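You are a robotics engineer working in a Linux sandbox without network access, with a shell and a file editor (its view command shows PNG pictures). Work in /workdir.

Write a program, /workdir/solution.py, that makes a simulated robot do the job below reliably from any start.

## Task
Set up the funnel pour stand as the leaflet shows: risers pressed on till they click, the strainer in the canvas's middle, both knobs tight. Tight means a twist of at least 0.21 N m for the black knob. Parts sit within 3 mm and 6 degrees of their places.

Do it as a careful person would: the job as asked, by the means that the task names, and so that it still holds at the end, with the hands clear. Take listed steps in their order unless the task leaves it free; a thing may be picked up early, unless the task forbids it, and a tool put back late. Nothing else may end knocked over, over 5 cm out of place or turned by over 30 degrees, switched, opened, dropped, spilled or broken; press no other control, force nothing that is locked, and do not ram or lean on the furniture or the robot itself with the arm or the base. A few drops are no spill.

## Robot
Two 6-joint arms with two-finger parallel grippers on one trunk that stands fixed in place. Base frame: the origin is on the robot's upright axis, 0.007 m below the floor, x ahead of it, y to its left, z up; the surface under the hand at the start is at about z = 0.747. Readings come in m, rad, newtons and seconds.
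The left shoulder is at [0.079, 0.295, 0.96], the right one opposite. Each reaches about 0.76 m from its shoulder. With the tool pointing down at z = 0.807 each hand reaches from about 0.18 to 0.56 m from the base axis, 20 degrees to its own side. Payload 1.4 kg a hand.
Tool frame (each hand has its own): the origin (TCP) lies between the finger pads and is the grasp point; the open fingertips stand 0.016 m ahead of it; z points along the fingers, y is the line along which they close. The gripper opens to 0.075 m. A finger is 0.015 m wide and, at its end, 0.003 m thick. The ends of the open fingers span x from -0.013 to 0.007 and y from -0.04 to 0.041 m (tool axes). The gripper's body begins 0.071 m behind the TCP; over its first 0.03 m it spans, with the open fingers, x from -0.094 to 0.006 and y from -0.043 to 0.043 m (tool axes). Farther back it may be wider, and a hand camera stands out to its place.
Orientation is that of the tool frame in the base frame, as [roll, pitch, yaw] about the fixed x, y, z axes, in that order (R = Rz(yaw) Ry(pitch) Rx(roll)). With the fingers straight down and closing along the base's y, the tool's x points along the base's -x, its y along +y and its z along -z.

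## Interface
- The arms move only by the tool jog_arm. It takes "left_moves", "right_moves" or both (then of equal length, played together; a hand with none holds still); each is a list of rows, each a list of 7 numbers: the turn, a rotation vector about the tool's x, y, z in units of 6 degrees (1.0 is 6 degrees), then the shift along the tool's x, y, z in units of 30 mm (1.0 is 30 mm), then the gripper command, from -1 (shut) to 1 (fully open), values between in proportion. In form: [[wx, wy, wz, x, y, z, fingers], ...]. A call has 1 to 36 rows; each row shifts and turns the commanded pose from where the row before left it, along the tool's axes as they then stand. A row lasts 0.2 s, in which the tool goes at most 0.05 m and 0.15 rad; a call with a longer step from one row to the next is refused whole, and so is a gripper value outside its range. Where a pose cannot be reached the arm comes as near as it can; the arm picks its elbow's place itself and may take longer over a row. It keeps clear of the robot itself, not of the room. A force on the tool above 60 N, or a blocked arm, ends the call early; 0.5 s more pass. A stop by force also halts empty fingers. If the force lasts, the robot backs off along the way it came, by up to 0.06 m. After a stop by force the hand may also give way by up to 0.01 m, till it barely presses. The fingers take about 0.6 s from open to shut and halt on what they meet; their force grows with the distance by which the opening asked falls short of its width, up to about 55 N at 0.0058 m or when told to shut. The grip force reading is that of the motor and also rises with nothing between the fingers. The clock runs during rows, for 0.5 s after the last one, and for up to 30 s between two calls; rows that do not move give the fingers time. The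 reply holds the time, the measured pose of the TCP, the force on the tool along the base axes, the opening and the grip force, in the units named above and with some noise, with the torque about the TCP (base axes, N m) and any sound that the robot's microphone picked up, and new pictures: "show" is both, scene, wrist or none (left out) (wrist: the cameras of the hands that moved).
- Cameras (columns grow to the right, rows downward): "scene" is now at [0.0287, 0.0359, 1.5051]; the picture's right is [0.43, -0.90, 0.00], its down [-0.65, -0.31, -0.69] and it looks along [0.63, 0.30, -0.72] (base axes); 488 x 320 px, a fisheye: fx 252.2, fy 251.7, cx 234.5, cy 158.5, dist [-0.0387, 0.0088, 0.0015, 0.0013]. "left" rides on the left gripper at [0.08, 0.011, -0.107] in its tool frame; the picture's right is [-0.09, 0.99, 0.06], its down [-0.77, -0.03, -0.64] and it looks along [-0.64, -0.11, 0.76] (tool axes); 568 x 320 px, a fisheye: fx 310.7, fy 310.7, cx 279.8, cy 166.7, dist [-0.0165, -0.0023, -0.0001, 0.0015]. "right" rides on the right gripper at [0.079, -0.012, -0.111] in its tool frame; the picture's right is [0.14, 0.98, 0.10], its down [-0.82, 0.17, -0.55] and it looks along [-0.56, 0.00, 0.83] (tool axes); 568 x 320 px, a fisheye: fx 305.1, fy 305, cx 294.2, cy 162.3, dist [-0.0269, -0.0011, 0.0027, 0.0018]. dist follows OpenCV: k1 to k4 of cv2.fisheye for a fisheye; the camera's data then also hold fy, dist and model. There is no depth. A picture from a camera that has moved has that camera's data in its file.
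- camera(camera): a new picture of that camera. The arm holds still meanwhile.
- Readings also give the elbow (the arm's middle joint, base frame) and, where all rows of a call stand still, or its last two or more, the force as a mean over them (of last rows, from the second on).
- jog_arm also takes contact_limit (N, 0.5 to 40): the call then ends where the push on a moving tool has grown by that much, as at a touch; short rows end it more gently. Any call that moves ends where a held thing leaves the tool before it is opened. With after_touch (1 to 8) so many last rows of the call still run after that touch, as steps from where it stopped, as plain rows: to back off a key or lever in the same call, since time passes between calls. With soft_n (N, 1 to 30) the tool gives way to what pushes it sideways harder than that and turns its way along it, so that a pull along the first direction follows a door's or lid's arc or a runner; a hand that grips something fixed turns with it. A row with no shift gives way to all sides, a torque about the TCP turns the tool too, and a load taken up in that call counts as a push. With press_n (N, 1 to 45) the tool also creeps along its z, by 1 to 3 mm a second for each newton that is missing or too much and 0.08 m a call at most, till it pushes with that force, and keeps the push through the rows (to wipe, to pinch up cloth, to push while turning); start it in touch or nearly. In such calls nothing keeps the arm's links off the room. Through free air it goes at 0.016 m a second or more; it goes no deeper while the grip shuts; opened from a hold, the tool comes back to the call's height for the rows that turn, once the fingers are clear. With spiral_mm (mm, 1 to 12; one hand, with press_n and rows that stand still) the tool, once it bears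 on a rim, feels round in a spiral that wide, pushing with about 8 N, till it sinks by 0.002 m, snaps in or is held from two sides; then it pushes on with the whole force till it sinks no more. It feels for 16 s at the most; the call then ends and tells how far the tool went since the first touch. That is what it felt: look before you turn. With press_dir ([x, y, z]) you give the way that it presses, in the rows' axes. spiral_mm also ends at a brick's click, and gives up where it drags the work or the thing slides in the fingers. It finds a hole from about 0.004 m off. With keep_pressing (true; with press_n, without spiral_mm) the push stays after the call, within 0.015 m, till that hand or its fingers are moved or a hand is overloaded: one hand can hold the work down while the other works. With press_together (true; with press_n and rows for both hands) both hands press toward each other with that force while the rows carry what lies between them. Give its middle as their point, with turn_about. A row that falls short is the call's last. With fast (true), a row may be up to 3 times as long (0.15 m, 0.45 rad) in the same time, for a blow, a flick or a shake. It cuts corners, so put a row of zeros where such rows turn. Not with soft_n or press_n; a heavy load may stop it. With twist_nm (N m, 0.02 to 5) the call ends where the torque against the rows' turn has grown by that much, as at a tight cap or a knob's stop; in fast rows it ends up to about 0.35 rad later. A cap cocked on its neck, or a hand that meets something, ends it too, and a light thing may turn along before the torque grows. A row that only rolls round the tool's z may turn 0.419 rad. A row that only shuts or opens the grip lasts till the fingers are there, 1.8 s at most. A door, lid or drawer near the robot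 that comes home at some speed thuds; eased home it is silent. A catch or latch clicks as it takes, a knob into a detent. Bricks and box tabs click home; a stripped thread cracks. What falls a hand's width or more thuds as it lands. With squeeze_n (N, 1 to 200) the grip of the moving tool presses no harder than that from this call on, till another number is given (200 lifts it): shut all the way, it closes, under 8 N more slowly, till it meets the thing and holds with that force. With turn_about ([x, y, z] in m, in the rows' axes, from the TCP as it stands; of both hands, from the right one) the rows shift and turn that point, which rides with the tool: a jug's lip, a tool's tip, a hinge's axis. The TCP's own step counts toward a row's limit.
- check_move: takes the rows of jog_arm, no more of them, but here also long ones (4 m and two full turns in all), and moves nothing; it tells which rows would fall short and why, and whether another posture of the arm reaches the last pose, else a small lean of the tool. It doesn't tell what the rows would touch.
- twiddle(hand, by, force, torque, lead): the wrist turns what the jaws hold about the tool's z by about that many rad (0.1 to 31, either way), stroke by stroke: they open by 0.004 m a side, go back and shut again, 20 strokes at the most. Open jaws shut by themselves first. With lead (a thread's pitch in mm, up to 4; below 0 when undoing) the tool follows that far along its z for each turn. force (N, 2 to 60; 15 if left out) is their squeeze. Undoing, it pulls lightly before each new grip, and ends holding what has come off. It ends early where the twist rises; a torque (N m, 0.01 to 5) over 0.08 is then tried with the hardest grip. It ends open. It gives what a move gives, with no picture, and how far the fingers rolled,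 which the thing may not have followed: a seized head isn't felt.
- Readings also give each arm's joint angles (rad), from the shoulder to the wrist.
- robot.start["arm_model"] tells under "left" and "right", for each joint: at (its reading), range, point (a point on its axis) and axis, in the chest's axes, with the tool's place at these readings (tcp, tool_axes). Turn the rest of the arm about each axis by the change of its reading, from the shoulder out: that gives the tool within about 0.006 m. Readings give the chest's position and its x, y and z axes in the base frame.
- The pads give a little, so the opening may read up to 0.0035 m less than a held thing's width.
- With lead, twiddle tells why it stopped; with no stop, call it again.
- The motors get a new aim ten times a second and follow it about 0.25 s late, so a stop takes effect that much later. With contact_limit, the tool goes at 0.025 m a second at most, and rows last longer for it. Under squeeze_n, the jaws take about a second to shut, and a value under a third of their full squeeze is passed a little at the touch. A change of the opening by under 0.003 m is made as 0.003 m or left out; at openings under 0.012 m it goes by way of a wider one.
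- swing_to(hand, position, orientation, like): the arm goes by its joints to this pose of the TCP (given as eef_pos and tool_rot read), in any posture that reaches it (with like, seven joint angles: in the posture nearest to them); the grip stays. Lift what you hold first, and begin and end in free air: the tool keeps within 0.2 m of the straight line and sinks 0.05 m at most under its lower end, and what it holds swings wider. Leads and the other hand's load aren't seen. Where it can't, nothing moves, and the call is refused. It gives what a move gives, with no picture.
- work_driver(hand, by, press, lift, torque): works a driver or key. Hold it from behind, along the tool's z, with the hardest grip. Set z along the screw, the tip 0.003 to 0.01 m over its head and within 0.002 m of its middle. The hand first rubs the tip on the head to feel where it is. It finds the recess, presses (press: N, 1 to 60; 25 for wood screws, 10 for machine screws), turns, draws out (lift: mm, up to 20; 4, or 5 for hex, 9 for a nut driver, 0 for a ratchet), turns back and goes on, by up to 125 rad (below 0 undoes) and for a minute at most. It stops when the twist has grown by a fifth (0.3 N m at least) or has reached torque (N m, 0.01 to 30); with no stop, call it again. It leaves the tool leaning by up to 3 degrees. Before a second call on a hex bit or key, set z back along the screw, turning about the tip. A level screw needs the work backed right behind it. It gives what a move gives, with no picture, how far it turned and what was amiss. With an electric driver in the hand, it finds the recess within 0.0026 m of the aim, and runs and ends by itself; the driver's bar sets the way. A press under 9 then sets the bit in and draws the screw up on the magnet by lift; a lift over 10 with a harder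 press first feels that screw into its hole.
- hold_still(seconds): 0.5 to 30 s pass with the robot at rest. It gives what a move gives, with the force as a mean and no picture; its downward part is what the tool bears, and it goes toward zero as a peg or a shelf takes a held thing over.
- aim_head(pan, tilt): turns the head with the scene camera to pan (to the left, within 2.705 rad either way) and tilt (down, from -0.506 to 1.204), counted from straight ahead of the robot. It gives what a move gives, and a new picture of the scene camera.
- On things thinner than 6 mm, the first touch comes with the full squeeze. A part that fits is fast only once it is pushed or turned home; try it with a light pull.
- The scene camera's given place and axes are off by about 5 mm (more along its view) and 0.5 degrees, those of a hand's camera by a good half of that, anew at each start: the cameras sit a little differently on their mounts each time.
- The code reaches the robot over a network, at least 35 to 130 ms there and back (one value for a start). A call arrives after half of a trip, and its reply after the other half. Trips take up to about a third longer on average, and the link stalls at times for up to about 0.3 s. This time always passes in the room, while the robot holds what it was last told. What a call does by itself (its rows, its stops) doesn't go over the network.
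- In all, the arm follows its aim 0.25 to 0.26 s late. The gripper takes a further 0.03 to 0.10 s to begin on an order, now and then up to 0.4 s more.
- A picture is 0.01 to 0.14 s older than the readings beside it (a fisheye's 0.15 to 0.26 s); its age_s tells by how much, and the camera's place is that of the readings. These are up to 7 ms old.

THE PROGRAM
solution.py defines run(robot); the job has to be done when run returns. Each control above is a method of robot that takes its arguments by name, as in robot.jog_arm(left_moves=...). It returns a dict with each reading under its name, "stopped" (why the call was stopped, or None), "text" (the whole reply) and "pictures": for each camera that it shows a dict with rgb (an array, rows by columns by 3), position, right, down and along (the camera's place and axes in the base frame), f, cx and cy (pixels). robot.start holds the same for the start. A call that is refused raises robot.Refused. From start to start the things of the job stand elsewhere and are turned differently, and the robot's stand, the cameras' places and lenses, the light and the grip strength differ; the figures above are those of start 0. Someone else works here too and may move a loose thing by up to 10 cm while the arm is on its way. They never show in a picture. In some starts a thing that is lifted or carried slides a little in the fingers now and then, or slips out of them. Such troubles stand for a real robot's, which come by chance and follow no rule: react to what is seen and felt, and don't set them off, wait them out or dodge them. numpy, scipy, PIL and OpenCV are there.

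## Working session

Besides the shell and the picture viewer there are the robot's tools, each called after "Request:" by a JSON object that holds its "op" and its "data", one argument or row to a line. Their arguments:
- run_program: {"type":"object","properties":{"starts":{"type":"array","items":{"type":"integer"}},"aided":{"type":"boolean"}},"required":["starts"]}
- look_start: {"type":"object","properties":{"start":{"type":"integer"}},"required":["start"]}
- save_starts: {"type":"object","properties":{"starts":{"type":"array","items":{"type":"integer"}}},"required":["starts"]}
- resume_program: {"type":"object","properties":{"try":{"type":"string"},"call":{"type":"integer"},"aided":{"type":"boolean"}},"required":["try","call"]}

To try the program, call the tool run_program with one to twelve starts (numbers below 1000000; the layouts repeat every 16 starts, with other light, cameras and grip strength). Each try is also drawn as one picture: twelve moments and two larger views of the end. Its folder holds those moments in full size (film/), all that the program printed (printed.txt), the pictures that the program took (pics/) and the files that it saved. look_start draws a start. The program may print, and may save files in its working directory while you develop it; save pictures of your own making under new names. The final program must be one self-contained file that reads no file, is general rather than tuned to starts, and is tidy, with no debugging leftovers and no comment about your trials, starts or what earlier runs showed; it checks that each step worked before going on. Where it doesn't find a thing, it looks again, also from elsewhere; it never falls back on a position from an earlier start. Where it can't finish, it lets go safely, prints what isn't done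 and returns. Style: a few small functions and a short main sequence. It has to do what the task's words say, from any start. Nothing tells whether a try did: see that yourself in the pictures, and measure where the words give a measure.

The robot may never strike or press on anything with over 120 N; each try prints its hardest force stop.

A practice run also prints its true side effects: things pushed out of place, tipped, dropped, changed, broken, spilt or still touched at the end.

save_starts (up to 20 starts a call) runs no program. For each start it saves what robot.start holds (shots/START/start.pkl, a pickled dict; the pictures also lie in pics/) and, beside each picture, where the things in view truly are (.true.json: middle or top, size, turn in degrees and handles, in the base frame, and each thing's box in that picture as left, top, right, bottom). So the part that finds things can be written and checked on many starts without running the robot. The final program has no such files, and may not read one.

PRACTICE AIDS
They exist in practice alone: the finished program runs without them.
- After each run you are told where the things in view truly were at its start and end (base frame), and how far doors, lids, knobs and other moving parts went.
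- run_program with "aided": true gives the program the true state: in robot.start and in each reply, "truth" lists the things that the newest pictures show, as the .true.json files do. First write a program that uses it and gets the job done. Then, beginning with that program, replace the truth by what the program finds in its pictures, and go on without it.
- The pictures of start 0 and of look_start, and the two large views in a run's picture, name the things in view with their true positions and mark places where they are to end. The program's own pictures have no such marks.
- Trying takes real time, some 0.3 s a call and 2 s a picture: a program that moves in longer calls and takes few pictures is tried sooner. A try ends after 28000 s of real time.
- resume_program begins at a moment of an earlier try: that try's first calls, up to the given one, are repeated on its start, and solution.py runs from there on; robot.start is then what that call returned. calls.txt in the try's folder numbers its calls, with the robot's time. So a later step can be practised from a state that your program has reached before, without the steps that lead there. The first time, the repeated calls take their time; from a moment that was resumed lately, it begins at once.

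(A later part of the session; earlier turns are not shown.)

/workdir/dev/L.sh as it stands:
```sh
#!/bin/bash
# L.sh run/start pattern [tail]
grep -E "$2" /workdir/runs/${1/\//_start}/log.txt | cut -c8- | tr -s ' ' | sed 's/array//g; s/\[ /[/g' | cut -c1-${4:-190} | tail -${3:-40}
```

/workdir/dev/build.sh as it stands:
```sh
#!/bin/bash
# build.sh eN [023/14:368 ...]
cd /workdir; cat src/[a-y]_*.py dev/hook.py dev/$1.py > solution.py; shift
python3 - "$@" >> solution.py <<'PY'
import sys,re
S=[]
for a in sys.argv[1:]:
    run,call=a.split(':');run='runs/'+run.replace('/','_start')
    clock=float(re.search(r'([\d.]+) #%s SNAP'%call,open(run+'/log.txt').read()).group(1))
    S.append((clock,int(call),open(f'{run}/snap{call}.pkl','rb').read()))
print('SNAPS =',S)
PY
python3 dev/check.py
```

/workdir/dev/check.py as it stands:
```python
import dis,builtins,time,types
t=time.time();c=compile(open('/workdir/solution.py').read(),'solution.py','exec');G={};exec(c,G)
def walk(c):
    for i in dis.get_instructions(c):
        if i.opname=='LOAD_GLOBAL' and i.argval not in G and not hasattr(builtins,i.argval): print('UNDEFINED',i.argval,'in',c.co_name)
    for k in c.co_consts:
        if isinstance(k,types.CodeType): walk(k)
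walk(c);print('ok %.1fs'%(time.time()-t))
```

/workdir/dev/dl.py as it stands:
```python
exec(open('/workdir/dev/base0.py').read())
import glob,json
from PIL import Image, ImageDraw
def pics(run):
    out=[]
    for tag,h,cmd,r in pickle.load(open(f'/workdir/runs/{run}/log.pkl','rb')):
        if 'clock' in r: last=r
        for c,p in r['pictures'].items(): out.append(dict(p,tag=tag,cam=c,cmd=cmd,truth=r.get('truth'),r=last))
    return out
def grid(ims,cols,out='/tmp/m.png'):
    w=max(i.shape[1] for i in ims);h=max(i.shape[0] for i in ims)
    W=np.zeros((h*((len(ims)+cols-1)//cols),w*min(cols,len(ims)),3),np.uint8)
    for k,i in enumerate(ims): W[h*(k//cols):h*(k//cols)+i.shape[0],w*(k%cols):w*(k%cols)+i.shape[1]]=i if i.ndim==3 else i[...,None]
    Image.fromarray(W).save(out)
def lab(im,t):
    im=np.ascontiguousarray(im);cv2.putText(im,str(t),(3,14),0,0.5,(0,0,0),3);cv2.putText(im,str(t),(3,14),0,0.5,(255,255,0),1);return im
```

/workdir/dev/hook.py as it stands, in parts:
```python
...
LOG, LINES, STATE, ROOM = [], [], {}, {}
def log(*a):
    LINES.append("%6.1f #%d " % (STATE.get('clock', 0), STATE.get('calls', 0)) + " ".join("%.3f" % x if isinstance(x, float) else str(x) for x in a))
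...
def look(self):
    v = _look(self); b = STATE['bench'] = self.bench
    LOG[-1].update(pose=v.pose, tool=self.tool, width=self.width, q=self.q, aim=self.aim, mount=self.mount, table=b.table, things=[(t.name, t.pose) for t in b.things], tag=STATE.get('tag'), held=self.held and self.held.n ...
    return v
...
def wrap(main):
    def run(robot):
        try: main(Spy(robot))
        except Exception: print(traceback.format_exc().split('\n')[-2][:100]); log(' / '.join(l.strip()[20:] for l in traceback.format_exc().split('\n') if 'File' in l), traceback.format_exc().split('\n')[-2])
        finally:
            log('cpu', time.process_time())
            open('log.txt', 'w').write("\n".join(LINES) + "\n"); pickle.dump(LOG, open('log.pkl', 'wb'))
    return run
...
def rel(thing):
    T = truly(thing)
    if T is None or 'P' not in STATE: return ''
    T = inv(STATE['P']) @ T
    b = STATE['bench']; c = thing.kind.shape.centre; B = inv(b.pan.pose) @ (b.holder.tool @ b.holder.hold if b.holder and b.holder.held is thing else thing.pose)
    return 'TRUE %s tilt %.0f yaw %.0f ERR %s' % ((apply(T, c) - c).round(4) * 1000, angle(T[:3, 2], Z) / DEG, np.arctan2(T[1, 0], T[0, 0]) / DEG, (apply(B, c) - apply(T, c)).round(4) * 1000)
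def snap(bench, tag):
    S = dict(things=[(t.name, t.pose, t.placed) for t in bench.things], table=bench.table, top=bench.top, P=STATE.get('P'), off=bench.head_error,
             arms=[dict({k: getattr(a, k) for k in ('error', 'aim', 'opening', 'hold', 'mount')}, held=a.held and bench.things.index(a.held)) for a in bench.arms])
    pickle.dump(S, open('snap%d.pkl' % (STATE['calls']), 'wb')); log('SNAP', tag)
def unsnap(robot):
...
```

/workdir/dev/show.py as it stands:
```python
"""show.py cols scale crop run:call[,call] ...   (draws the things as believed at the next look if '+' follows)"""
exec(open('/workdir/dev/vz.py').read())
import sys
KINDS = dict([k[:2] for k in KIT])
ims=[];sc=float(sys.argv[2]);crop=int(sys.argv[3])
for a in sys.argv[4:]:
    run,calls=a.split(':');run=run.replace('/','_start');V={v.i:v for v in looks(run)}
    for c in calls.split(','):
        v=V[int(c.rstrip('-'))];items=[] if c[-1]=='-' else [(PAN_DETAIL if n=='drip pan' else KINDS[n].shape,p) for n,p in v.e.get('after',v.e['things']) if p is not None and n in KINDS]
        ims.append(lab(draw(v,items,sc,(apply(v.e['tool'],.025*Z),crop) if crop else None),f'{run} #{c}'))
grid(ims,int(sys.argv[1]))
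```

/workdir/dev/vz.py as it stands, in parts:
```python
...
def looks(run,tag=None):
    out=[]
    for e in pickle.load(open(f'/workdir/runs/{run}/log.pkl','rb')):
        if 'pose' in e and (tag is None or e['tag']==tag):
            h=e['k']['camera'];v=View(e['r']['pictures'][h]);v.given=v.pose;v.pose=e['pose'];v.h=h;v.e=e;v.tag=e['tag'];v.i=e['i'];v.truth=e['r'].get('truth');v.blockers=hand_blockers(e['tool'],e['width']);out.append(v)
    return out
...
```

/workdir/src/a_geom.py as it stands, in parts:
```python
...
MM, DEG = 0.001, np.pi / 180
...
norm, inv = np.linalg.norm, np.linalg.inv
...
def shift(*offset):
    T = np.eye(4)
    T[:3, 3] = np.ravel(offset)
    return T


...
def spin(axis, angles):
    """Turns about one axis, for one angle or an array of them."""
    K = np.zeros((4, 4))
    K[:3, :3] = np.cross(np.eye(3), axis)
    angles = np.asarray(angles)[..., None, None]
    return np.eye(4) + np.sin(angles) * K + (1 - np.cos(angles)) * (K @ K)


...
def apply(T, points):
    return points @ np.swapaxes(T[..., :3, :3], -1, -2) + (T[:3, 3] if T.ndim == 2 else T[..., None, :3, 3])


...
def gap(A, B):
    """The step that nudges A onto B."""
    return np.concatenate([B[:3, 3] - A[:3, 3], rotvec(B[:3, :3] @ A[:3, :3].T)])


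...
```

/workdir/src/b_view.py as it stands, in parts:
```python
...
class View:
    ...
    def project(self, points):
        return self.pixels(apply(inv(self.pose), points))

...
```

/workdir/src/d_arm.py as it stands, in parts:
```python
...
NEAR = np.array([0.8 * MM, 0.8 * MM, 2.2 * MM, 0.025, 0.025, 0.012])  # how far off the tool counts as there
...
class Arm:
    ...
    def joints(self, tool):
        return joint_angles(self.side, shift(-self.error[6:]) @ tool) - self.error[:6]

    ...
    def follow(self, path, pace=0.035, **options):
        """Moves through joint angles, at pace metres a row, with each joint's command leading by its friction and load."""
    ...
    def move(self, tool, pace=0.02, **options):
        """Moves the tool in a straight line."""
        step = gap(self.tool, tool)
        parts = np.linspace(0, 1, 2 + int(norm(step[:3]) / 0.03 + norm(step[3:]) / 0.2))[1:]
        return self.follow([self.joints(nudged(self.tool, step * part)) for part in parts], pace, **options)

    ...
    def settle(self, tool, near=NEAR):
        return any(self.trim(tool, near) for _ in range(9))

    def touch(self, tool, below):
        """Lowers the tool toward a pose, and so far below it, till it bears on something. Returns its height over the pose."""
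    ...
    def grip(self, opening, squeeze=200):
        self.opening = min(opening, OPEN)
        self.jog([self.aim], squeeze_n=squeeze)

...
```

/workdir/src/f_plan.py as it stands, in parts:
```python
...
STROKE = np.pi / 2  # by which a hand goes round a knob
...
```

Request:
{"op": "resume_program", "data": {
  "try": "028_start0",
  "call": 193,
  "aided": true
}}

```text
start 0: the program ran to its end; ended at 629 s after 177 calls; force stops 0; side effects: rig nut0 is still touched; picture: runs/042_start0/film.png
truly, at the start (base frame, m): drip pan middle [0.502, 0.194, 0.764], turned -89.0 degrees; primed canvas middle [0.49, 0.463, 0.792], turned 92.0 degrees; pink strainer middle [0.385, -0.297, 0.759], turned 6.0 degrees; square post middle [0.297, 0.467, 0.757], turned 98.0 degrees; square post middle [0.368, 0.439, 0.757], turned 109.0 degrees; oak bridge middle [0.304, 0.207, 0.766], turned 100.0 degrees; purple funnel middle [0.641, -0.045, 0.78], turned 94.0 degrees; white funnel middle [0.32, -0.197, 0.78], turned -167.0 degrees; teal funnel middle [0.494, -0.073, 0.761], turned 157.0 degrees; yellow riser middle [0.426, -0.023, 0.762], turned 141.0 degrees; yellow riser middle [0.395, -0.203, 0.762], turned 76.0 degrees; yellow riser middle [0.287, -0.062, 0.762], turned -94.0 degrees; yellow riser middle [0.487, -0.209, 0.762], turned -49.0 degrees; black knob middle [0.3, 0.02, 0.755], turned -145.0 degrees; black knob middle [0.346, -0.016, 0.755], turned 168.0 degrees; wooden trestle middle [0.304, 0.207, 0.754], turned -90.0 degrees
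truly, at the end (base frame, m): drip pan middle [0.502, 0.194, 0.764], turned -89.0 degrees; primed canvas middle [0.49, 0.463, 0.792], turned 92.0 degrees; pink strainer middle [0.385, -0.297, 0.759], turned 6.0 degrees; square post middle [0.501, 0.319, 0.825], turned 91.0 degrees; square post middle [0.505, 0.066, 0.826], turned -89.0 degrees; oak bridge middle [0.505, 0.188, 0.893], turned -89.0 degrees; purple funnel middle [0.641, -0.045, 0.78], turned 94.0 degrees; white funnel middle [0.32, -0.197, 0.78], turned -167.0 degrees; teal funnel middle [0.494, -0.073, 0.761], turned 157.0 degrees; yellow riser middle [0.426, -0.023, 0.762], turned 141.0 degrees; yellow riser middle [0.395, -0.203, 0.762], turned 76.0 degrees; yellow riser middle [0.287, -0.062, 0.762], turned -94.0 degrees; yellow riser middle [0.487, -0.209, 0.762], turned -49.0 degrees; black knob middle [0.503, 0.07, 0.905], turned -24.0 degrees; black knob middle [0.346, -0.016, 0.755], turned 168.0 degrees; funnel stand middle [0.577, -0.124, 0.765], turned -70.0 degrees
```

```bash
cd /workdir && dev/L.sh 041/8 "^.{7}#[0-9]+ [a-z]|>" 70 200;  dev/L.sh 042/0 "^.{7}#[0-9]+ [a-z]|>" 70 200
```

```text
#189 locate knob 0.602 (([-2.2, 1.4, -0. ]), ([0., 0., 1.]))
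#189 plan knob take [0. inf] put [0.3 inf] total 0.562 spot 0 arm 0 grip 6 0.244 [0.3 0.2 -0.9] [0.3 0.3 -0.9] [0.5 -0.2 0.9]
#191 refit knob 0.664 [5. -0. -4. -1.4 0.6 2.5]
#194 refit knob 0.613 [0.3 -0. 0. -2.5 0.8 4.6]
#200 table 2.813 -1.228
#202 at grasp [-0.8 0. -0.4 2.1 -1. -4.9]
#203 gripped 0.030 0.029
#205 hold 0.509 [-1.9 -0.1 1.8 4.5 7.8 -0.7]
#205 plan knob take [0. inf] put [0.3 inf] total 0.279 spot 0 arm 0 grip 16 0.000 [0.3 0.2 -0.9] [0.3 0.3 -0.9] [0.5 -0.2 0.9]
#207 hold 0.597 [-1. 0.1 1.7 -0.2 0.5 -0.1]
#207 anchor 0.567 [-2.2 1.7 -3.5 1.7 -13.3 5.7]
#207 line [-0.7 3.7 17.2 -6.1 16.8 2.8] TRUE [124. -3.3 175. ] tilt 1 yaw 23 ERR [-2.7 3.2 -0.3]
#211 hold 0.591 [-0.6 0.1 0.8 1.7 -5.5 -0.1]
#211 anchor 0.569 [1. -1.8 -3. 0.2 -14.5 -3.6]
#211 line [-0.3 2. -2.1 -10.9 -3.9 -1.6] TRUE [125.9 -4.4 157. ] tilt 1 yaw 23 ERR [-3. 4.2 -1.6]
#211 parts [(([-0., -1., 138.]), 0)] [(([124.1, -0.3, 79. ]), 0), (([-125.1, 0.4, 79. ]), 0)]
#225 felt [0. 0. 0.] [-1.2 0.3 3.6 -4.3 -3.2 -1.2] TRUE [125.1 -0.4 149. ] tilt 1 yaw 23 ERR [-3.3 3.5 -2.5] [(([1., 1., 138.]), 0)]
#239 felt [1.5 0.8 0. ] [-0.9 1. 3.2 0.6 -6.2 1.2] TRUE [124.1 -0.3 149. ] tilt 1 yaw 23 ERR [-3.1 3.8 -2.8] [(([0., 1., 138.]), 0)]
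#253 felt [0. 1.7 0. ] [-0.2 1.4 3. 16. -9.5 -2.6] TRUE [124.1 0.7 149. ] tilt 0 yaw 23 ERR [-3.7 3.6 -2.9] [(([0., 1., 138.]), 0)]
#260 felt [-1.5 0.8 0. ] [-1.4 1.1 3.6 13. -12.4 4.9] TRUE [125.1 -0.4 149. ] tilt 0 yaw 23 ERR [-4.4 3.4 -2.3] [(([0., -0., 138.]), 0)]
#268 felt [-1.5 -0.8 0. ] [-1.3 -0.2 3.1 8.5 -11.4 -3.3] TRUE [125.1 -0.4 149. ] tilt 0 yaw 23 ERR [-3. 3.5 -2.8] [(([0., -0., 138.]), 0)]
#281 felt [-0. -1.7 0. ] [-1.3 -0.8 3.3 6.6 -16.4 -9.5] TRUE [125.1 -0.4 149. ] tilt 1 yaw 22 ERR [-2.3 3.5 -2.6] [(([0., -0., 138.]), 0)]
#289 felt [1.5 -0.9 0. ] [1.5 -0.4 3.5 1.1 5.9 -2.4] TRUE [125.1 1.6 149. ] tilt 1 yaw 23 ERR [-2.7 4. -2.6] [(([0., 1., 138.]), 1)]
#302 felt [3.2 1.1 0. ] [1.3 0.4 3.6 8.4 -3.7 0.6] TRUE [125.1 1.6 149. ] tilt 0 yaw 23 ERR [-3.6 3.9 -2.4] [(([0., 1., 138.]), 0)]
#315 felt [2. 2.8 0. ] [0.3 1.8 3.5 16.8 -9.8 -2.2] TRUE [124.1 0.7 149. ] tilt 0 yaw 23 ERR [-4.1 4.1 -2.4] [(([0., 1., 138.]), 0)]
#328 felt [0. 3.4 0. ] [0.4 1.2 3.6 23.1 -8.7 -3.7] TRUE [125.1 0.6 149. ] tilt 0 yaw 22 ERR [-4.6 4.2 -2.3] [(([0., 1., 138.]), 0)]
#342 felt [-2. 2.8 0. ] [0. 2.1 3.6 24. -7.9 5.6] TRUE [125.1 0.6 149. ] tilt 0 yaw 23 ERR [-5.6 3.8 -2.3] [(([0., 1., 138.]), 0)]
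#357 felt [-3.2 1.1 0. ] [-0.3 1.9 3.4 21.1 -4.5 1.7] TRUE [125.1 0.6 149. ] tilt 0 yaw 23 ERR [-5.3 3.5 -2.5] [(([0., 1., 138.]), 0)]
#358 hold 0.525 [-0.2 -0. 0.4 -0.5 13.8 -0.5]
#358 cpu 3.516
#197 locate knob 0.591 (([-1. , -2.7, -0. ]), ([0., 0., 1.]))
#197 plan knob take [0. 0.] put [1.1 0.9] total 1.384 spot 0 arm 1 grip 5 0.457 [-0.3 -0.4 -0.9] [0.5 0. -0.9] [0.5 0.1 0.9]
#199 refit knob 0.613 [-2. -3. -1.5 -1.9 -0.5 -9.8]
#202 refit knob 0.606 [0.4 -0.7 0.3 -1.8 -0.8 17.7]
#208 table 2.671 1.511
#210 at grasp [-1.1 0.1 -1.3 20.5 -11.7 -9. ]
#211 gripped 0.030 0.029
#213 hold 0.586 [-1.8 -0.1 2.3 1.2 1.4 -0.4]
#213 plan knob take [inf 0.] put [1.1 0.9] total 1.426 spot 0 arm 1 grip 16 0.000 [-0.3 -0.4 -0.9] [0.5 0. -0.9] [0.5 0.1 0.9]
#215 hold 0.575 [-1. -0.3 1.5 -0.6 -10.1 -1.4]
#215 anchor 0.517 [6.7 -0.9 5.5 26.8 -7.4 -41.4]
#215 line [-0.8 -1. 10.2 -6. 3.1 34.2] TRUE [130.9 -6.3 170. ] tilt 1 yaw 68 ERR [-5.2 5.6 -2.2]
#217 hold 0.581 [-0.5 -0.2 0.7 -0.7 -0.3 -0.6]
#217 anchor 0.530 [0.6 0.5 4.5 24.4 -7.4 -5.5]
#217 line [1.2 -1.7 1. 1.1 -0.9 12.2] TRUE [130.9 -4.3 160. ] tilt 1 yaw 66 ERR [-4.3 5.6 -1.5]
#217 parts [(([6. , 1.9, 146. ]), 4)] [(([-125. , 0.2, 78. ]), 0), (([127. , -0.2, 79. ]), 2)]
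#228 felt [0. 0. 0.] [1.9 -0.6 3.6 3.3 12.8 -5. ] TRUE [125.1 1.8 149. ] tilt 1 yaw 65 ERR [-3.9 5.5 -2.4] [(([5. , 1.9, 146. ]), 4)]
#240 felt [1.5 0.8 0. ] [4.3 -0.5 4. 9.9 7.1 1.2] TRUE [124.1 4.8 150. ] tilt 2 yaw 66 ERR [-3.3 4.9 -3.1] [(([7.1, 2.9, 146. ]), 4)]
#256 felt [0. 1.7 0. ] [1.9 1.1 3.8 11.5 19.5 1.7] TRUE [123.1 1.9 149. ] tilt 2 yaw 66 ERR [-3.7 5.3 -2.4] [(([5. , 1.9, 146. ]), 4)]
#267 felt [-1.5 0.8 0. ] [1.8 -0.1 4.1 4.4 23. 2.2] TRUE [124.1 1.8 149. ] tilt 2 yaw 66 ERR [-3.5 5.3 -2.1] [(([5. , 1.9, 146. ]), 4)]
#279 felt [-1.5 -0.8 0. ] [0.4 -1.3 3.7 -1.3 29.4 1.1] TRUE [125. 0.8 149. ] tilt 2 yaw 66 ERR [-3.1 4.9 -2.5] [(([5. , 1.9, 146. ]), 4)]
#292 felt [-0. -1.7 0. ] [2.3 -2. 3.7 -2.9 23. -0.5] TRUE [126.1 1.8 149. ] tilt 1 yaw 65 ERR [-3.5 5.9 -2.4] [(([4. , 1.9, 146. ]), 4)]
#304 felt [1.5 -0.9 0. ] [3.4 -0.6 3.8 7.1 18.2 0.6] TRUE [125.1 2.8 149. ] tilt 2 yaw 65 ERR [-4.1 5.9 -2.3] [(([5. , 1.9, 146. ]), 4)]
#314 felt [3.2 1.1 0. ] [6.4 0.1 3.9 14.8 10.8 3.7] TRUE [124.1 5.8 149. ] tilt 2 yaw 65 ERR [-4. 5.9 -2.3] [(([5.1, 2.9, 146. ]), 4)]
#328 felt [2. 2.8 0. ] [4. 2. 4.1 23.7 20. 3.1] TRUE [122.1 3.9 150. ] tilt 3 yaw 65 ERR [-4. 5.4 -3.2] [(([5. , 1.9, 146. ]), 4)]
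#338 felt [0. 3.4 0. ] [2.3 2. 4. 21.6 28.4 2.2] TRUE [122.1 1.9 150. ] tilt 3 yaw 65 ERR [-3.8 5.6 -3.4] [(([5. , 1.9, 146. ]), 4)]
#359 felt [-2. 2.8 0. ] [-0.3 2.5 3.8 -2.1 -13.1 1. ] TRUE [122. -0.1 149. ] tilt 2 yaw 65 ERR [-3.9 5.4 -2.1] [(([5. , 1.9, 146. ]), 4)]
#369 felt [-3.2 1.1 0. ] [-0.8 0.2 3.8 -14.4 -9.8 -0.7] TRUE [124. -1.2 150. ] tilt 1 yaw 65 ERR [-3.4 6. -3. ] [(([6.1, 2.9, 146. ]), 4)]
#370 hold 0.519 [-0.6 -0.1 0.6 0.4 -13.7 -1.2]
#370 cpu 3.736
```

```bash
cd /workdir && python3 dev/show.py 3 3 75 041/8:194-,207-,211-,194,207,211 042/0:202-,215-,215
```

```text
(no output)
```

View /tmp/m.png

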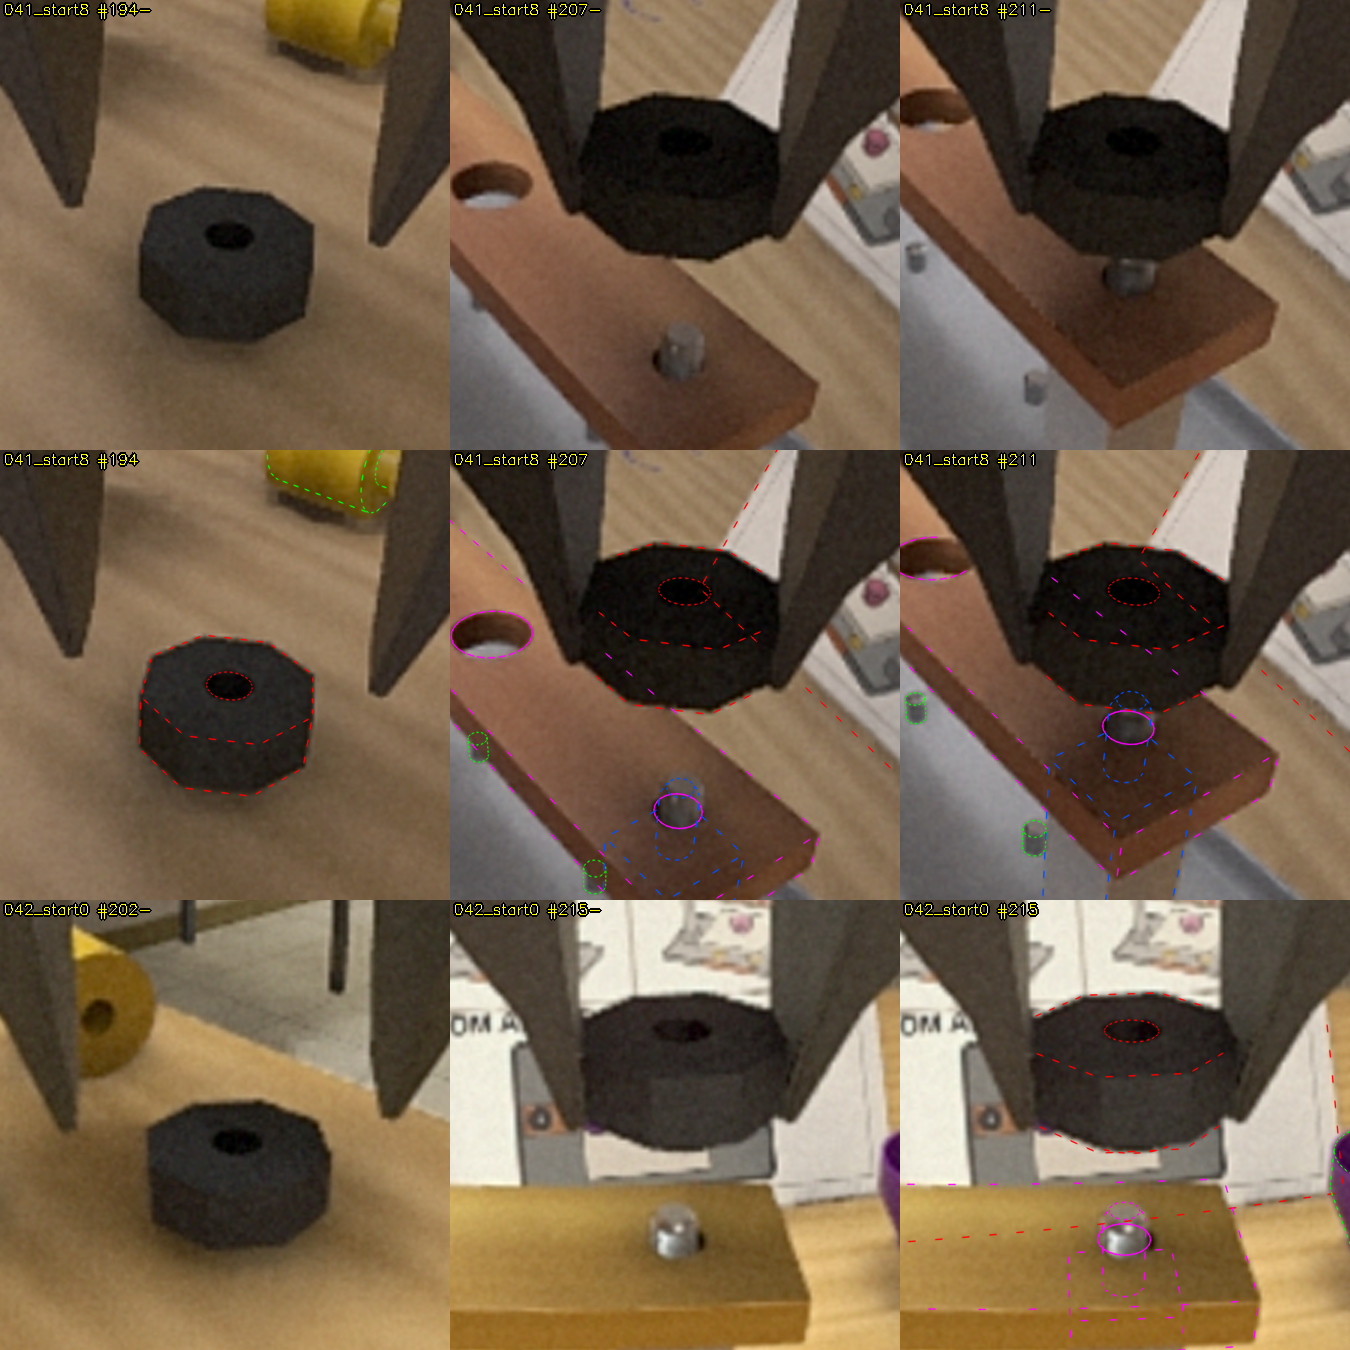

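```bash
cd /workdir && cat > /tmp/k.py <<'E'
exec(open('/workdir/dev/vz.py').read())
import re
ims=[]
for run in ['041_start8','042_start0','031_start8','031_start0','028_start8','028_start0','023_start14','023_start6','023_start1','023_start13','023_start15']:
    txt=open(f'/workdir/runs/{run}/log.txt').read()
    V={v.i:v for v in looks(run)}
    for c in re.findall(r'#(\d+) locate knob 0.[5-7]',txt)[:2]:
        v=V[int(c)]
        ks=[p for n,p in v.e.get('after',v.e['things']) if n=='knob' and p is not None]
        p=min(ks,key=lambda p:norm(v.project(p[:3,3][None])[0]-v.centre))
        u=v.project(apply(p,.01*Z)[None])[0].astype(int)
        im=v.rgb[max(u[1]-34,0):u[1]+34,u[0]-34:u[0]+34,::-1]
        ims.append(cv2.resize((255*(im/255)**.5).astype(np.uint8),(340,340),interpolation=cv2.INTER_CUBIC))
grid(ims[:12],4)
E
python3 /tmp/k.py; grep -h "gripped 0.03[0-2] " runs/*/log.txt | awk '{print $4,$5}' | sort | uniq -c; grep -h -A12 '"black knob"' shots/0/pics/*scene*.true.json | tr -d ' \n' | cut -c1-600
```

```text
     53 0.030 0.029
      1 0.032 0.029
      2 0.032 0.031
{"time_s":0.0,"things":[{"name":"drippan","centre":[0.502,0.194,0.764],"size":[0.31,0.19,0.034],"yaw":-89.0,"tilt":0,"foot_top_z":[0.747,0.781],"box":[200,176,299,245]},{"name":"primedcanvas","centre":[0.49,0.463,0.792],"size":[0.15,0.15,0.017],"yaw":92.0,"tilt":0,"foot_top_z":[0.783,0.8],"box":[156,158,195,195]},{"name":"pinkstrainer","centre":[0.385,-0.297,0.759],"size":[0.052,0.051,0.025],"yaw":6.0,"tilt":0,"foot_top_z":[0.747,0.771],"box":[364,270,382,289]},{"name":"squarepost","centre":[0.297,0.467,0.757],"size":[0.02,0.02,0.142],"yaw":98.0,"tilt":90,"foot_top_z":[0.747,0.767],"box":[138,
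```

View /tmp/m.png

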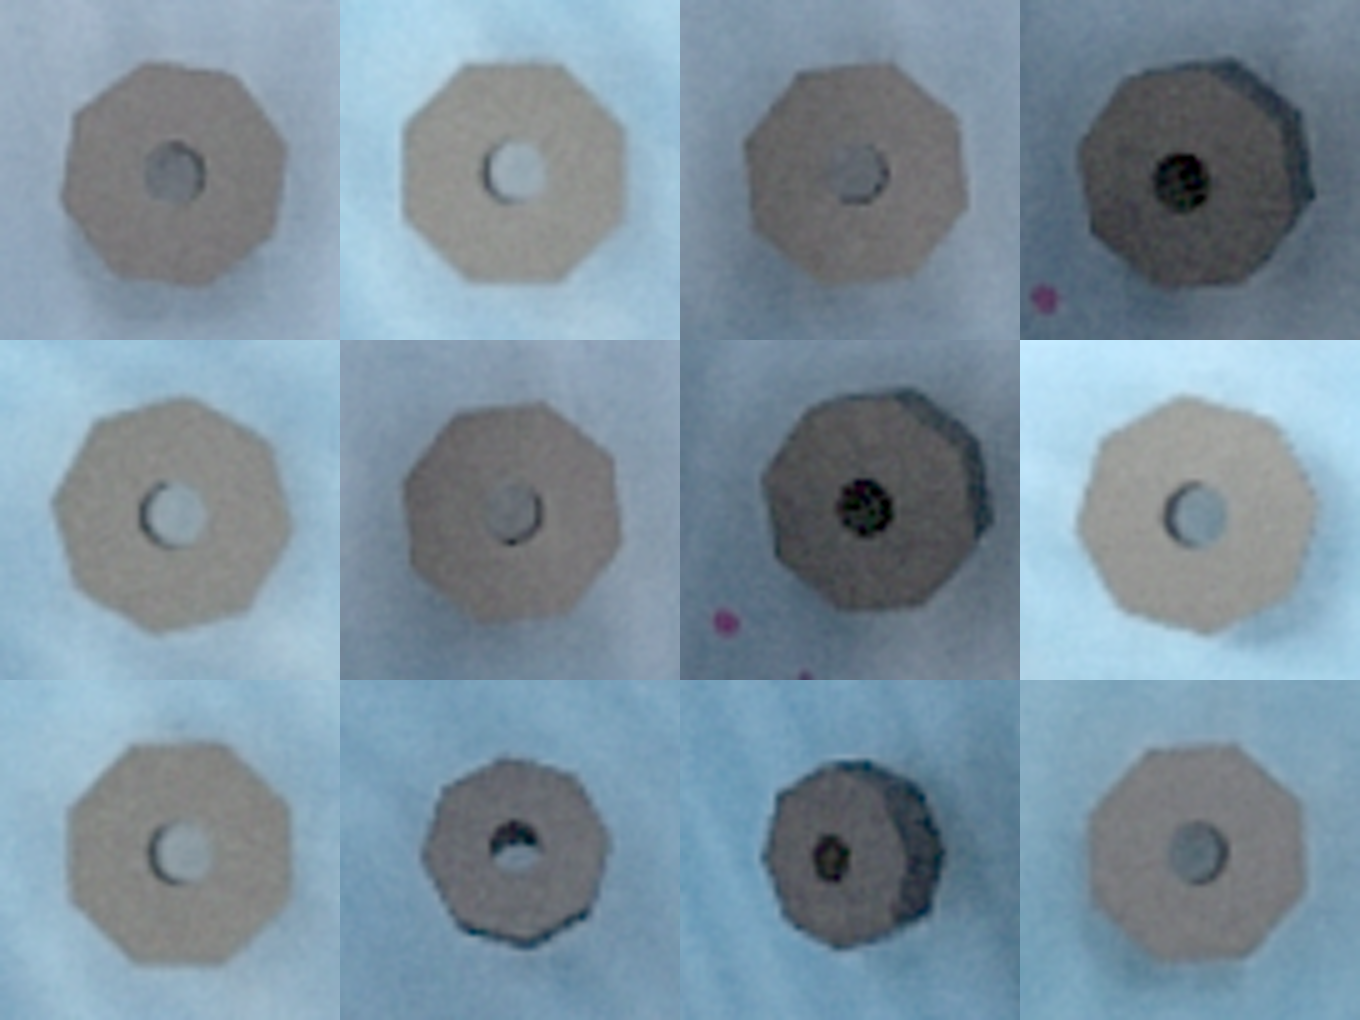

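```bash
cd /workdir && cat > /tmp/k.py <<'E'
exec(open('/workdir/dev/vz.py').read())
import re
ims=[]
for run in ['041_start8','042_start0','031_start8','028_start8','028_start0']:
    n=0
    for v in looks(run):
        ts=[t for t in v.truth or [] if 'knob' in t['name'] and norm(np.array(t['centre'])-v.e['tool'][:3,3])<.07]
        if not ts: continue
        t=ts[0];y=v.e['tool'][:3,1]
        n+=1
        if n in(2,3,4) or (n==5 and run[:3]>'04'):
            print(run,v.i,v.e['held'],'w',v.e['width'],'yaw-hand %.0f'%((t['yaw']-np.arctan2(y[1],y[0])/DEG+22.5)%45-22.5),t['tilt'],t['size'])
            if n!=3 and n!=5:
                ks=[p for n_,p in v.e.get('after',v.e['things']) if n_=='knob' and p is not None];p=min(ks,key=lambda p:norm(p[:3,3]-t['centre']))
                u=v.project(apply(p,.01*Z)[None])[0].astype(int);im=v.rgb[max(u[1]-42,0):u[1]+42,u[0]-42:u[0]+42]
                ims.append(lab(cv2.resize((255*(im/200).clip(0,1)**.5).astype(np.uint8),(336,336),interpolation=cv2.INTER_CUBIC),f'{run} {v.i}'))
grid(ims[:12],4)
E
python3 /tmp/k.py
```

```text
041_start8 194 None w 0.046 yaw-hand 21 0 [0.032, 0.032, 0.016]
041_start8 205 knob w 0.0291 yaw-hand 22 0 [0.032, 0.032, 0.016]
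041_start8 207 knob w 0.0291 yaw-hand 22 1 [0.032, 0.032, 0.016]
041_start8 211 knob w 0.0291 yaw-hand 22 1 [0.032, 0.032, 0.016]
042_start0 202 None w 0.0461 yaw-hand -22 0 [0.032, 0.032, 0.016]
042_start0 213 knob w 0.0291 yaw-hand -21 1 [0.032, 0.032, 0.016]
042_start0 215 knob w 0.0291 yaw-hand -21 1 [0.032, 0.032, 0.016]
042_start0 217 knob w 0.0291 yaw-hand -22 1 [0.032, 0.032, 0.016]
031_start8 245 None w 0.046 yaw-hand 21 0 [0.032, 0.032, 0.016]
031_start8 259 knob w 0.0291 yaw-hand 22 1 [0.032, 0.032, 0.016]
031_start8 261 knob w 0.0291 yaw-hand 22 1 [0.032, 0.032, 0.016]
028_start8 192 None w 0.0481 yaw-hand 22 0 [0.032, 0.032, 0.016]
028_start8 203 knob w 0.0308 yaw-hand -10 0 [0.032, 0.032, 0.016]
028_start8 205 knob w 0.0308 yaw-hand -10 3 [0.032, 0.032, 0.016]
028_start0 200 None w 0.048 yaw-hand -22 0 [0.032, 0.032, 0.016]
028_start0 210 knob w 0.029 yaw-hand 22 0 [0.032, 0.032, 0.016]
028_start0 213 knob w 0.029 yaw-hand 22 6 [0.032, 0.032, 0.016]
```

View /tmp/m.png

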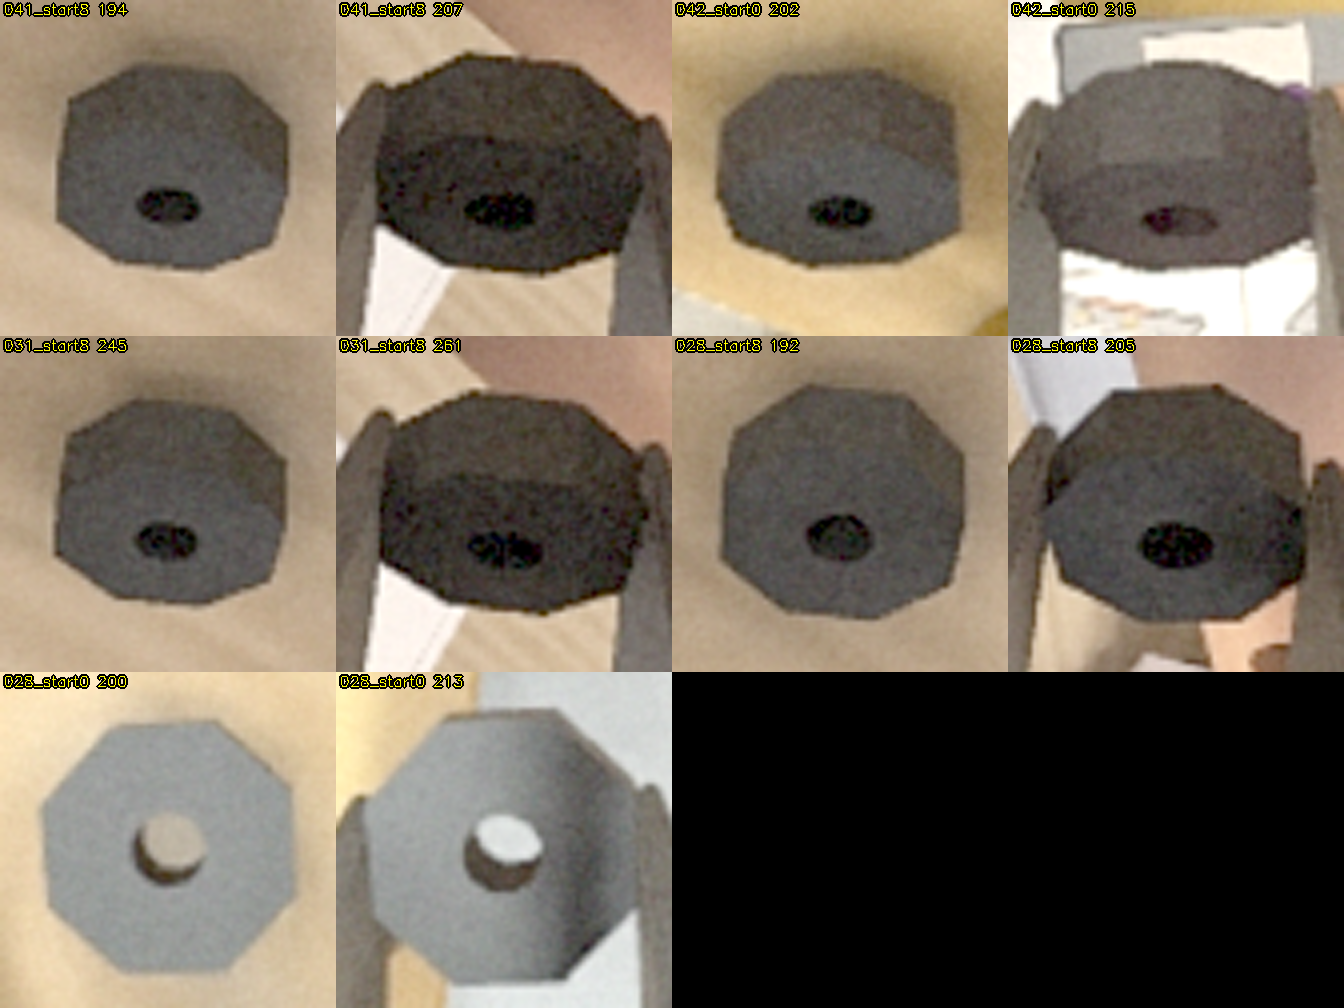

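```bash
cd /workdir && cat > dev/e19.py <<'E'
def tr(name): return [(np.round(apply(inv(STATE['P']), np.array(t['centre'])) * 1000, 1), t['tilt']) for t in STATE['truth'] if name in t['name']]
def main(robot):
    bench = unsnap(robot); pan = bench.pan; arm = bench.holder; knob = arm.held
    start = arm.tool @ arm.hold
    start = shift(start[:3, 3]) @ spin(Z, np.arctan2(start[1, 0], start[0, 0]))
    arm.grip(0, 10)
    for k in range(10):
        way = arm.joints(start @ spin(Z, -np.linspace(0, STROKE, 13)) @ inv(arm.hold))
        for part in way[1:5], way[5:9], way[9:]:
            arm.follow(part)
            log("stroke", k, gap(start, arm.tool @ arm.hold)[:5] * 1000, rel(knob), arm.reply[arm.name + "_moment"], arm.width, tr('bridge'))
        if k < 3:
            end = arm.tool
            arm.move(shift(.007 * Z) @ end); arm.look()
            log('lifted', rel(knob), tr('bridge'), tr('post')[:1])
            arm.touch(end, .002)
            log('back', rel(knob))
        arm.grip(0.046, 10)
        log('open', rel(knob)); snap(bench, 'open')
        arm.follow(way[-2::-1])
        arm.settle(start @ inv(arm.hold), NEAR * [2, 2, 1, 2, 2, 3])
        arm.grip(0, 10)
        if arm.width < 0.025: break
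run = wrap(main)
E
dev/build.sh e19 041/8:225
```

```text
ok 0.6s
```

Request:
{"op": "resume_program", "data": {
  "try": "041_start8",
  "call": 225,
  "aided": true
}}

```text
start 8: the program ran to its end; ended at 639 s after 104 calls; force stops 0; side effects: rig nut0 is still touched; picture: runs/043_start8/film.png
truly, at the start (base frame, m): drip pan middle [0.538, -0.104, 0.761], turned -88.0 degrees; primed canvas middle [0.577, 0.169, 0.789], turned 61.0 degrees; pink strainer middle [0.262, -0.434, 0.757], turned -8.0 degrees; square post middle [0.345, 0.198, 0.754], turned 72.0 degrees; square post middle [0.454, 0.172, 0.754], turned 44.0 degrees; oak bridge middle [0.36, -0.025, 0.763], turned 90.0 degrees; purple funnel middle [0.635, -0.41, 0.777], turned -163.0 degrees; white funnel middle [0.329, -0.442, 0.777], turned -25.0 degrees; teal funnel middle [0.433, -0.563, 0.777], turned 68.0 degrees; yellow riser middle [0.463, -0.305, 0.759], turned -171.0 degrees; yellow riser middle [0.317, -0.326, 0.759], turned -103.0 degrees; yellow riser middle [0.297, -0.228, 0.759], turned -160.0 degrees; yellow riser middle [0.38, -0.499, 0.759], turned -92.0 degrees; black knob middle [0.267, -0.532, 0.752], turned -85.0 degrees; black knob middle [0.615, -0.476, 0.752], turned -141.0 degrees; wooden trestle middle [0.367, -0.044, 0.751], turned -88.0 degrees
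truly, at the end (base frame, m): drip pan middle [0.538, -0.104, 0.761], turned -88.0 degrees; primed canvas middle [0.579, 0.168, 0.789], turned 60.0 degrees; square post middle [0.542, -0.229, 0.823], turned 91.0 degrees; square post middle [0.534, 0.021, 0.823], turned -88.0 degrees; oak bridge middle [0.538, -0.104, 0.882], turned -88.0 degrees; purple funnel middle [0.635, -0.41, 0.777], turned -163.0 degrees; yellow riser middle [0.463, -0.305, 0.759], turned -171.0 degrees; yellow riser middle [0.317, -0.326, 0.759], turned -103.0 degrees; yellow riser middle [0.297, -0.228, 0.759], turned -160.0 degrees; black knob middle [0.542, -0.229, 0.898], turned 114.0 degrees; black knob middle [0.615, -0.476, 0.752], turned -141.0 degrees; funnel stand middle [0.541, -0.402, 0.762], turned -111.0 degrees; leaflet middle [0.824, -0.21, 0.877], turned -98.0 degrees; wooden trestle middle [0.367, -0.044, 0.751], turned -88.0 degrees; wooden rest middle [0.583, 0.17, 0.769], turned -101.0 degrees; white box right lid wing middle [0.422, 0.805, 0.745], turned to 0.0 degrees (shut 90.0, open 0.0)
truly, parts that move: white box right lid wing turns from 90 (shut) to 0 (open) degrees: 0 at the start, 0 to 0 on the way, 0 at the end
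```

```bash
cd /workdir && dev/L.sh 043/8 "^.{7}#[0-9]+ [a-z]|>" 70 200 | sed 's/ERR \[[^]]*\]//'
```

```text
#229 stroke 0 [2.5 -2.3 1.5 -3. -12.9] TRUE [124.1 0.7 149. ] tilt 0 yaw -8  [0.06, 0.16, 0.13] 0.029 [(([0., 1., 138.]), 0)]
#230 stroke 0 [2.1 -4.3 1.3 -10. -19.8] TRUE [124.1 -0.3 149. ] tilt 1 yaw -37  [-0.01, -0.12, 0.13] 0.029 [(([0., 1., 138.]), 0)]
#231 stroke 0 [0.7 -6.5 1.5 -13.6 -22.2] TRUE [123.1 -0.3 149. ] tilt 1 yaw -68  [-0.02, -0.09, 0.12] 0.029 [(([-1., 1., 138.]), 0)]
#233 hold 0.515 [-0.2 -0.1 0.4 -0.9 -3.7 -0.2]
#233 lifted TRUE [123.1 0.7 150. ] tilt 1 yaw -68  [(([-1., 1., 139.]), 0)] [(([124.1, 0.7, 80. ]), 1)]
#238 back TRUE [122.1 0.7 149. ] tilt 1 yaw -68 
#239 > jog_arm right hand out of reach, approached as far as the arm can: row 1 (row 1: the arm can't take that pose from this posture; short by 0.0 m and 0.07 rad)
#240 open TRUE [125.1 -0.4 149. ] tilt 0 yaw -67 
#244 stroke 1 [-0.3 -3.1 -0. -3.3 3.7] TRUE [125.1 -0.4 149. ] tilt 0 yaw -97  [-0.03, 0.2, 0.13] 0.029 [(([1., -0., 138.]), 0)]
#245 stroke 1 [-0.6 -2.9 -0.1 -9.2 -7. ] TRUE [123. -1.3 149. ] tilt 1 yaw -128  [0.02, 0.0, 0.13] 0.029 [(([-1., 0., 138.]), 0)]
#246 stroke 1 [-0.6 -4.1 -0.2 -18. -4.6] TRUE [122.1 0.7 149. ] tilt 1 yaw -158  [0.02, -0.03, 0.13] 0.029 [(([-2. , 0.1, 138. ]), 0)]
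#248 hold 0.537 [-1.6 -0. -0.9 0.7 -18.5 -0.8]
#248 lifted TRUE [122.1 -0.3 149. ] tilt 1 yaw -158  [(([-2. , 0.1, 139. ]), 0)] [(([124.1, -0.3, 80. ]), 1)]
#253 back TRUE [120.1 0.8 149. ] tilt 2 yaw -158 
#254 open TRUE [125.1 0.6 148. ] tilt 0 yaw -157 
#259 stroke 2 [0.5 -2.5 0.7 1.9 3.5] TRUE [124.1 -0.3 148. ] tilt 0 yaw 173  [0.04, 0.09, 0.15] 0.029 [(([0., -0., 138.]), 0)]
#260 stroke 2 [0.9 -2.7 0.7 -6.2 -8.9] TRUE [122.1 0.7 148. ] tilt 1 yaw 143  [0.04, -0.08, 0.15] 0.029 [(([-1., 1., 138.]), 0)]
#261 stroke 2 [0.6 -3.7 0.7 -11.1 -12.9] TRUE [122.1 1.7 148. ] tilt 1 yaw 112  [0.01, -0.04, 0.1] 0.029 [(([-2. , 1.1, 138. ]), 0)]
#263 hold 0.554 [-0.8 -0.1 -0.5 2. -2.6 -2. ]
#263 lifted TRUE [122.1 1.7 152. ] tilt 1 yaw 112  [(([-2. , 1.1, 140. ]), 1)] [(([123.1, 0.7, 83. ]), 1)]
#269 back TRUE [121.1 1.8 148. ] tilt 2 yaw 112 
#270 open TRUE [125.2 2.6 148. ] tilt 1 yaw 114 
#274 stroke 3 [-0.4 -3. -1.1 -4.3 7.2] TRUE [125. -1.4 148. ] tilt 0 yaw 83  [-0.01, 0.1, 0.07] 0.029 [(([1., -1., 138.]), 0)]
#275 stroke 3 [-0.7 -2.9 -1.1 -11.3 -5.8] TRUE [123. -1.3 148. ] tilt 1 yaw 53  [0.0, -0.08, 0.12] 0.029 [(([-1., -1., 138.]), 1)]
#276 stroke 3 [-0.6 -3.6 -1. -14.3 -5.5] TRUE [122.1 -0.3 148. ] tilt 1 yaw 23  [0.04, -0.07, 0.1] 0.029 [(([-2. , 0.1, 138. ]), 0)]
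#277 open TRUE [125.1 0.6 148. ] tilt 0 yaw 23 
#285 stroke 4 [0.8 -1.8 -1.8 0.7 1.4] TRUE [124.1 -0.3 148. ] tilt 0 yaw -7  [0.01, 0.13, 0.09] 0.029 [(([-0., -1., 138.]), 0)]
#286 stroke 4 [0.7 -2.7 -1.7 -8.1 -9.5] TRUE [122. -1.3 148. ] tilt 1 yaw -38  [0.08, -0.08, 0.14] 0.029 [(([-2. , -0.9, 138. ]), 0)]
#287 stroke 4 [0.5 -4.2 -1.2 -12.3 -15.3] TRUE [121.1 -0.2 148. ] tilt 2 yaw -67  [0.02, -0.12, 0.1] 0.029 [(([-2. , -0.9, 139. ]), 0)]
#288 open TRUE [125.1 -0.4 147. ] tilt 0 yaw -67 
#293 stroke 5 [-0.7 -3.4 0.9 -2.8 5.2] TRUE [125. -1.4 147. ] tilt 1 yaw -97  [-0.05, 0.17, 0.11] 0.029 [(([1., -1., 138.]), 1)]
#294 stroke 5 [-0.8 -2.8 0.8 -11. -5.3] TRUE [123. -1.3 147. ] tilt 1 yaw -127  [0.04, -0.04, 0.13] 0.029 [(([-1., -1., 138.]), 1)]
#295 stroke 5 [-1.6 -3.4 0.9 -7.8 -11.8] TRUE [122. -1.3 147. ] tilt 1 yaw -157  [0.04, 0.03, 0.14] 0.029 [(([-2. , -0.9, 138. ]), 0)]
#296 open TRUE [125.1 0.6 147. ] tilt 0 yaw -157 
#300 stroke 6 [0.7 -3.1 1.5 -4.9 -3.6] TRUE [125.1 -0.4 147. ] tilt 0 yaw 173  [-0.01, 0.15, 0.13] 0.029 [(([1., -1., 138.]), 0)]
#301 stroke 6 [-0.1 -4.1 1.2 -7.3 -13.9] TRUE [124. -1.3 147. ] tilt 1 yaw 143  [0.0, -0.01, 0.13] 0.029 [(([-0., -1., 138.]), 1)]
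#302 stroke 6 [0. -4.8 1.4 -17. -14. ] TRUE [122.1 -0.3 147. ] tilt 1 yaw 113  [0.0, -0.04, 0.15] 0.029 [(([-1., 0., 138.]), 0)]
#303 open TRUE [125.1 0.6 147. ] tilt 0 yaw 113 
#308 stroke 7 [0.8 -3.1 1.8 -2.6 -6.2] TRUE [125.1 -0.4 147. ] tilt 0 yaw 83  [-0.09, 0.16, 0.12] 0.029 [(([-0., -1., 138.]), 0)]
#309 stroke 7 [0.6 -4.3 1.8 -10.6 -12.8] TRUE [124. -1.3 147. ] tilt 1 yaw 53  [-0.06, -0.09, 0.12] 0.029 [(([-0., -1., 138.]), 0)]
#310 stroke 7 [-0.7 -5.2 1.9 -13.9 -23.3] TRUE [122. -1.3 147. ] tilt 1 yaw 23  [-0.06, 0.0, 0.11] 0.029 [(([-1., -1., 138.]), 0)]
#311 open TRUE [125.1 -0.4 147. ] tilt 0 yaw 23 
#315 stroke 8 [-0.8 -3.2 -0.2 -9.7 0.6] TRUE [125. -1.4 147. ] tilt 0 yaw -7  [-0.01, 0.13, 0.1] 0.029 [(([-0., -1., 138.]), 0)]
#316 stroke 8 [-1.1 -4.3 -0.6 -14.5 -6.5] TRUE [124. -1.3 146. ] tilt 1 yaw -38  [0.04, 0.0, 0.12] 0.029 [(([-1., -1., 138.]), 1)]
#317 stroke 8 [-1.5 -4.2 -0.3 -16.6 -10.1] TRUE [122.1 -0.3 146. ] tilt 1 yaw -68  [0.01, -0.02, 0.11] 0.029 [(([-2. , -0.9, 138. ]), 0)]
#318 open TRUE [125.1 0.6 146. ] tilt 0 yaw -68 
#322 stroke 9 [-1.7 -3.1 0.5 -6.9 1.4] TRUE [125. -1.4 146. ] tilt 1 yaw -98  [-0.04, 0.12, 0.11] 0.029 [(([-0., -1., 138.]), 1)]
#323 stroke 9 [-1.5 -3.6 0.1 -10.4 -2.2] TRUE [123. -1.3 146. ] tilt 1 yaw -128  [0.0, -0.08, 0.15] 0.029 [(([-0., -1., 138.]), 1)]
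#324 stroke 9 [-2.1 -3.6 0.2 -17.4 -8.2] TRUE [122.1 -0.3 146. ] tilt 1 yaw -158  [0.04, -0.07, 0.12] 0.029 [(([-2. , 0.1, 138. ]), 0)]
#325 open TRUE [125.1 0.6 146. ] tilt 0 yaw -158 
#329 cpu 1.746
```

```bash
cd /workdir && cat > dev/e19.py <<'E'
def main(robot):
    bench = unsnap(robot); pan = bench.pan; arm = bench.holder; knob = arm.held
    start = arm.tool @ arm.hold @ spin(Z, STROKE)
    start = shift(start[:3, 3] + [.002, .0036, 0]) @ spin(Z, np.arctan2(start[1, 0], start[0, 0]))
    way = arm.joints(start @ spin(Z, -np.linspace(0, STROKE, 13)) @ inv(arm.hold))
    for k in range(11):
        arm.follow(way[-2::-1])
        arm.settle(start @ inv(arm.hold), NEAR * [2, 2, 1, 2, 2, 3])
        arm.grip(0, 6); snap(bench, 'shut')
        for part in way[1:].reshape(1 if k < 6 else 6, -1, 6):
            arm.follow(part)
            P = STATE['P']
            log("stroke", k, "hand %.1f" % (gap(start, arm.tool @ arm.hold)[5] / DEG), rel(knob), arm.reply[arm.name + "_moment"][2], arm.width * 1000, arm.reply[arm.name + "_gripper_force"], ((arm.aim - arm.q) * 1000)[3:], P[:2, 3] * 1000, round(np.arctan2(P[1, 0], P[0, 0]) / DEG))
        arm.grip(0.046, 10)
run = wrap(main)
E
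dev/build.sh e19 043/8:325
```

```text
ok 0.6s
```

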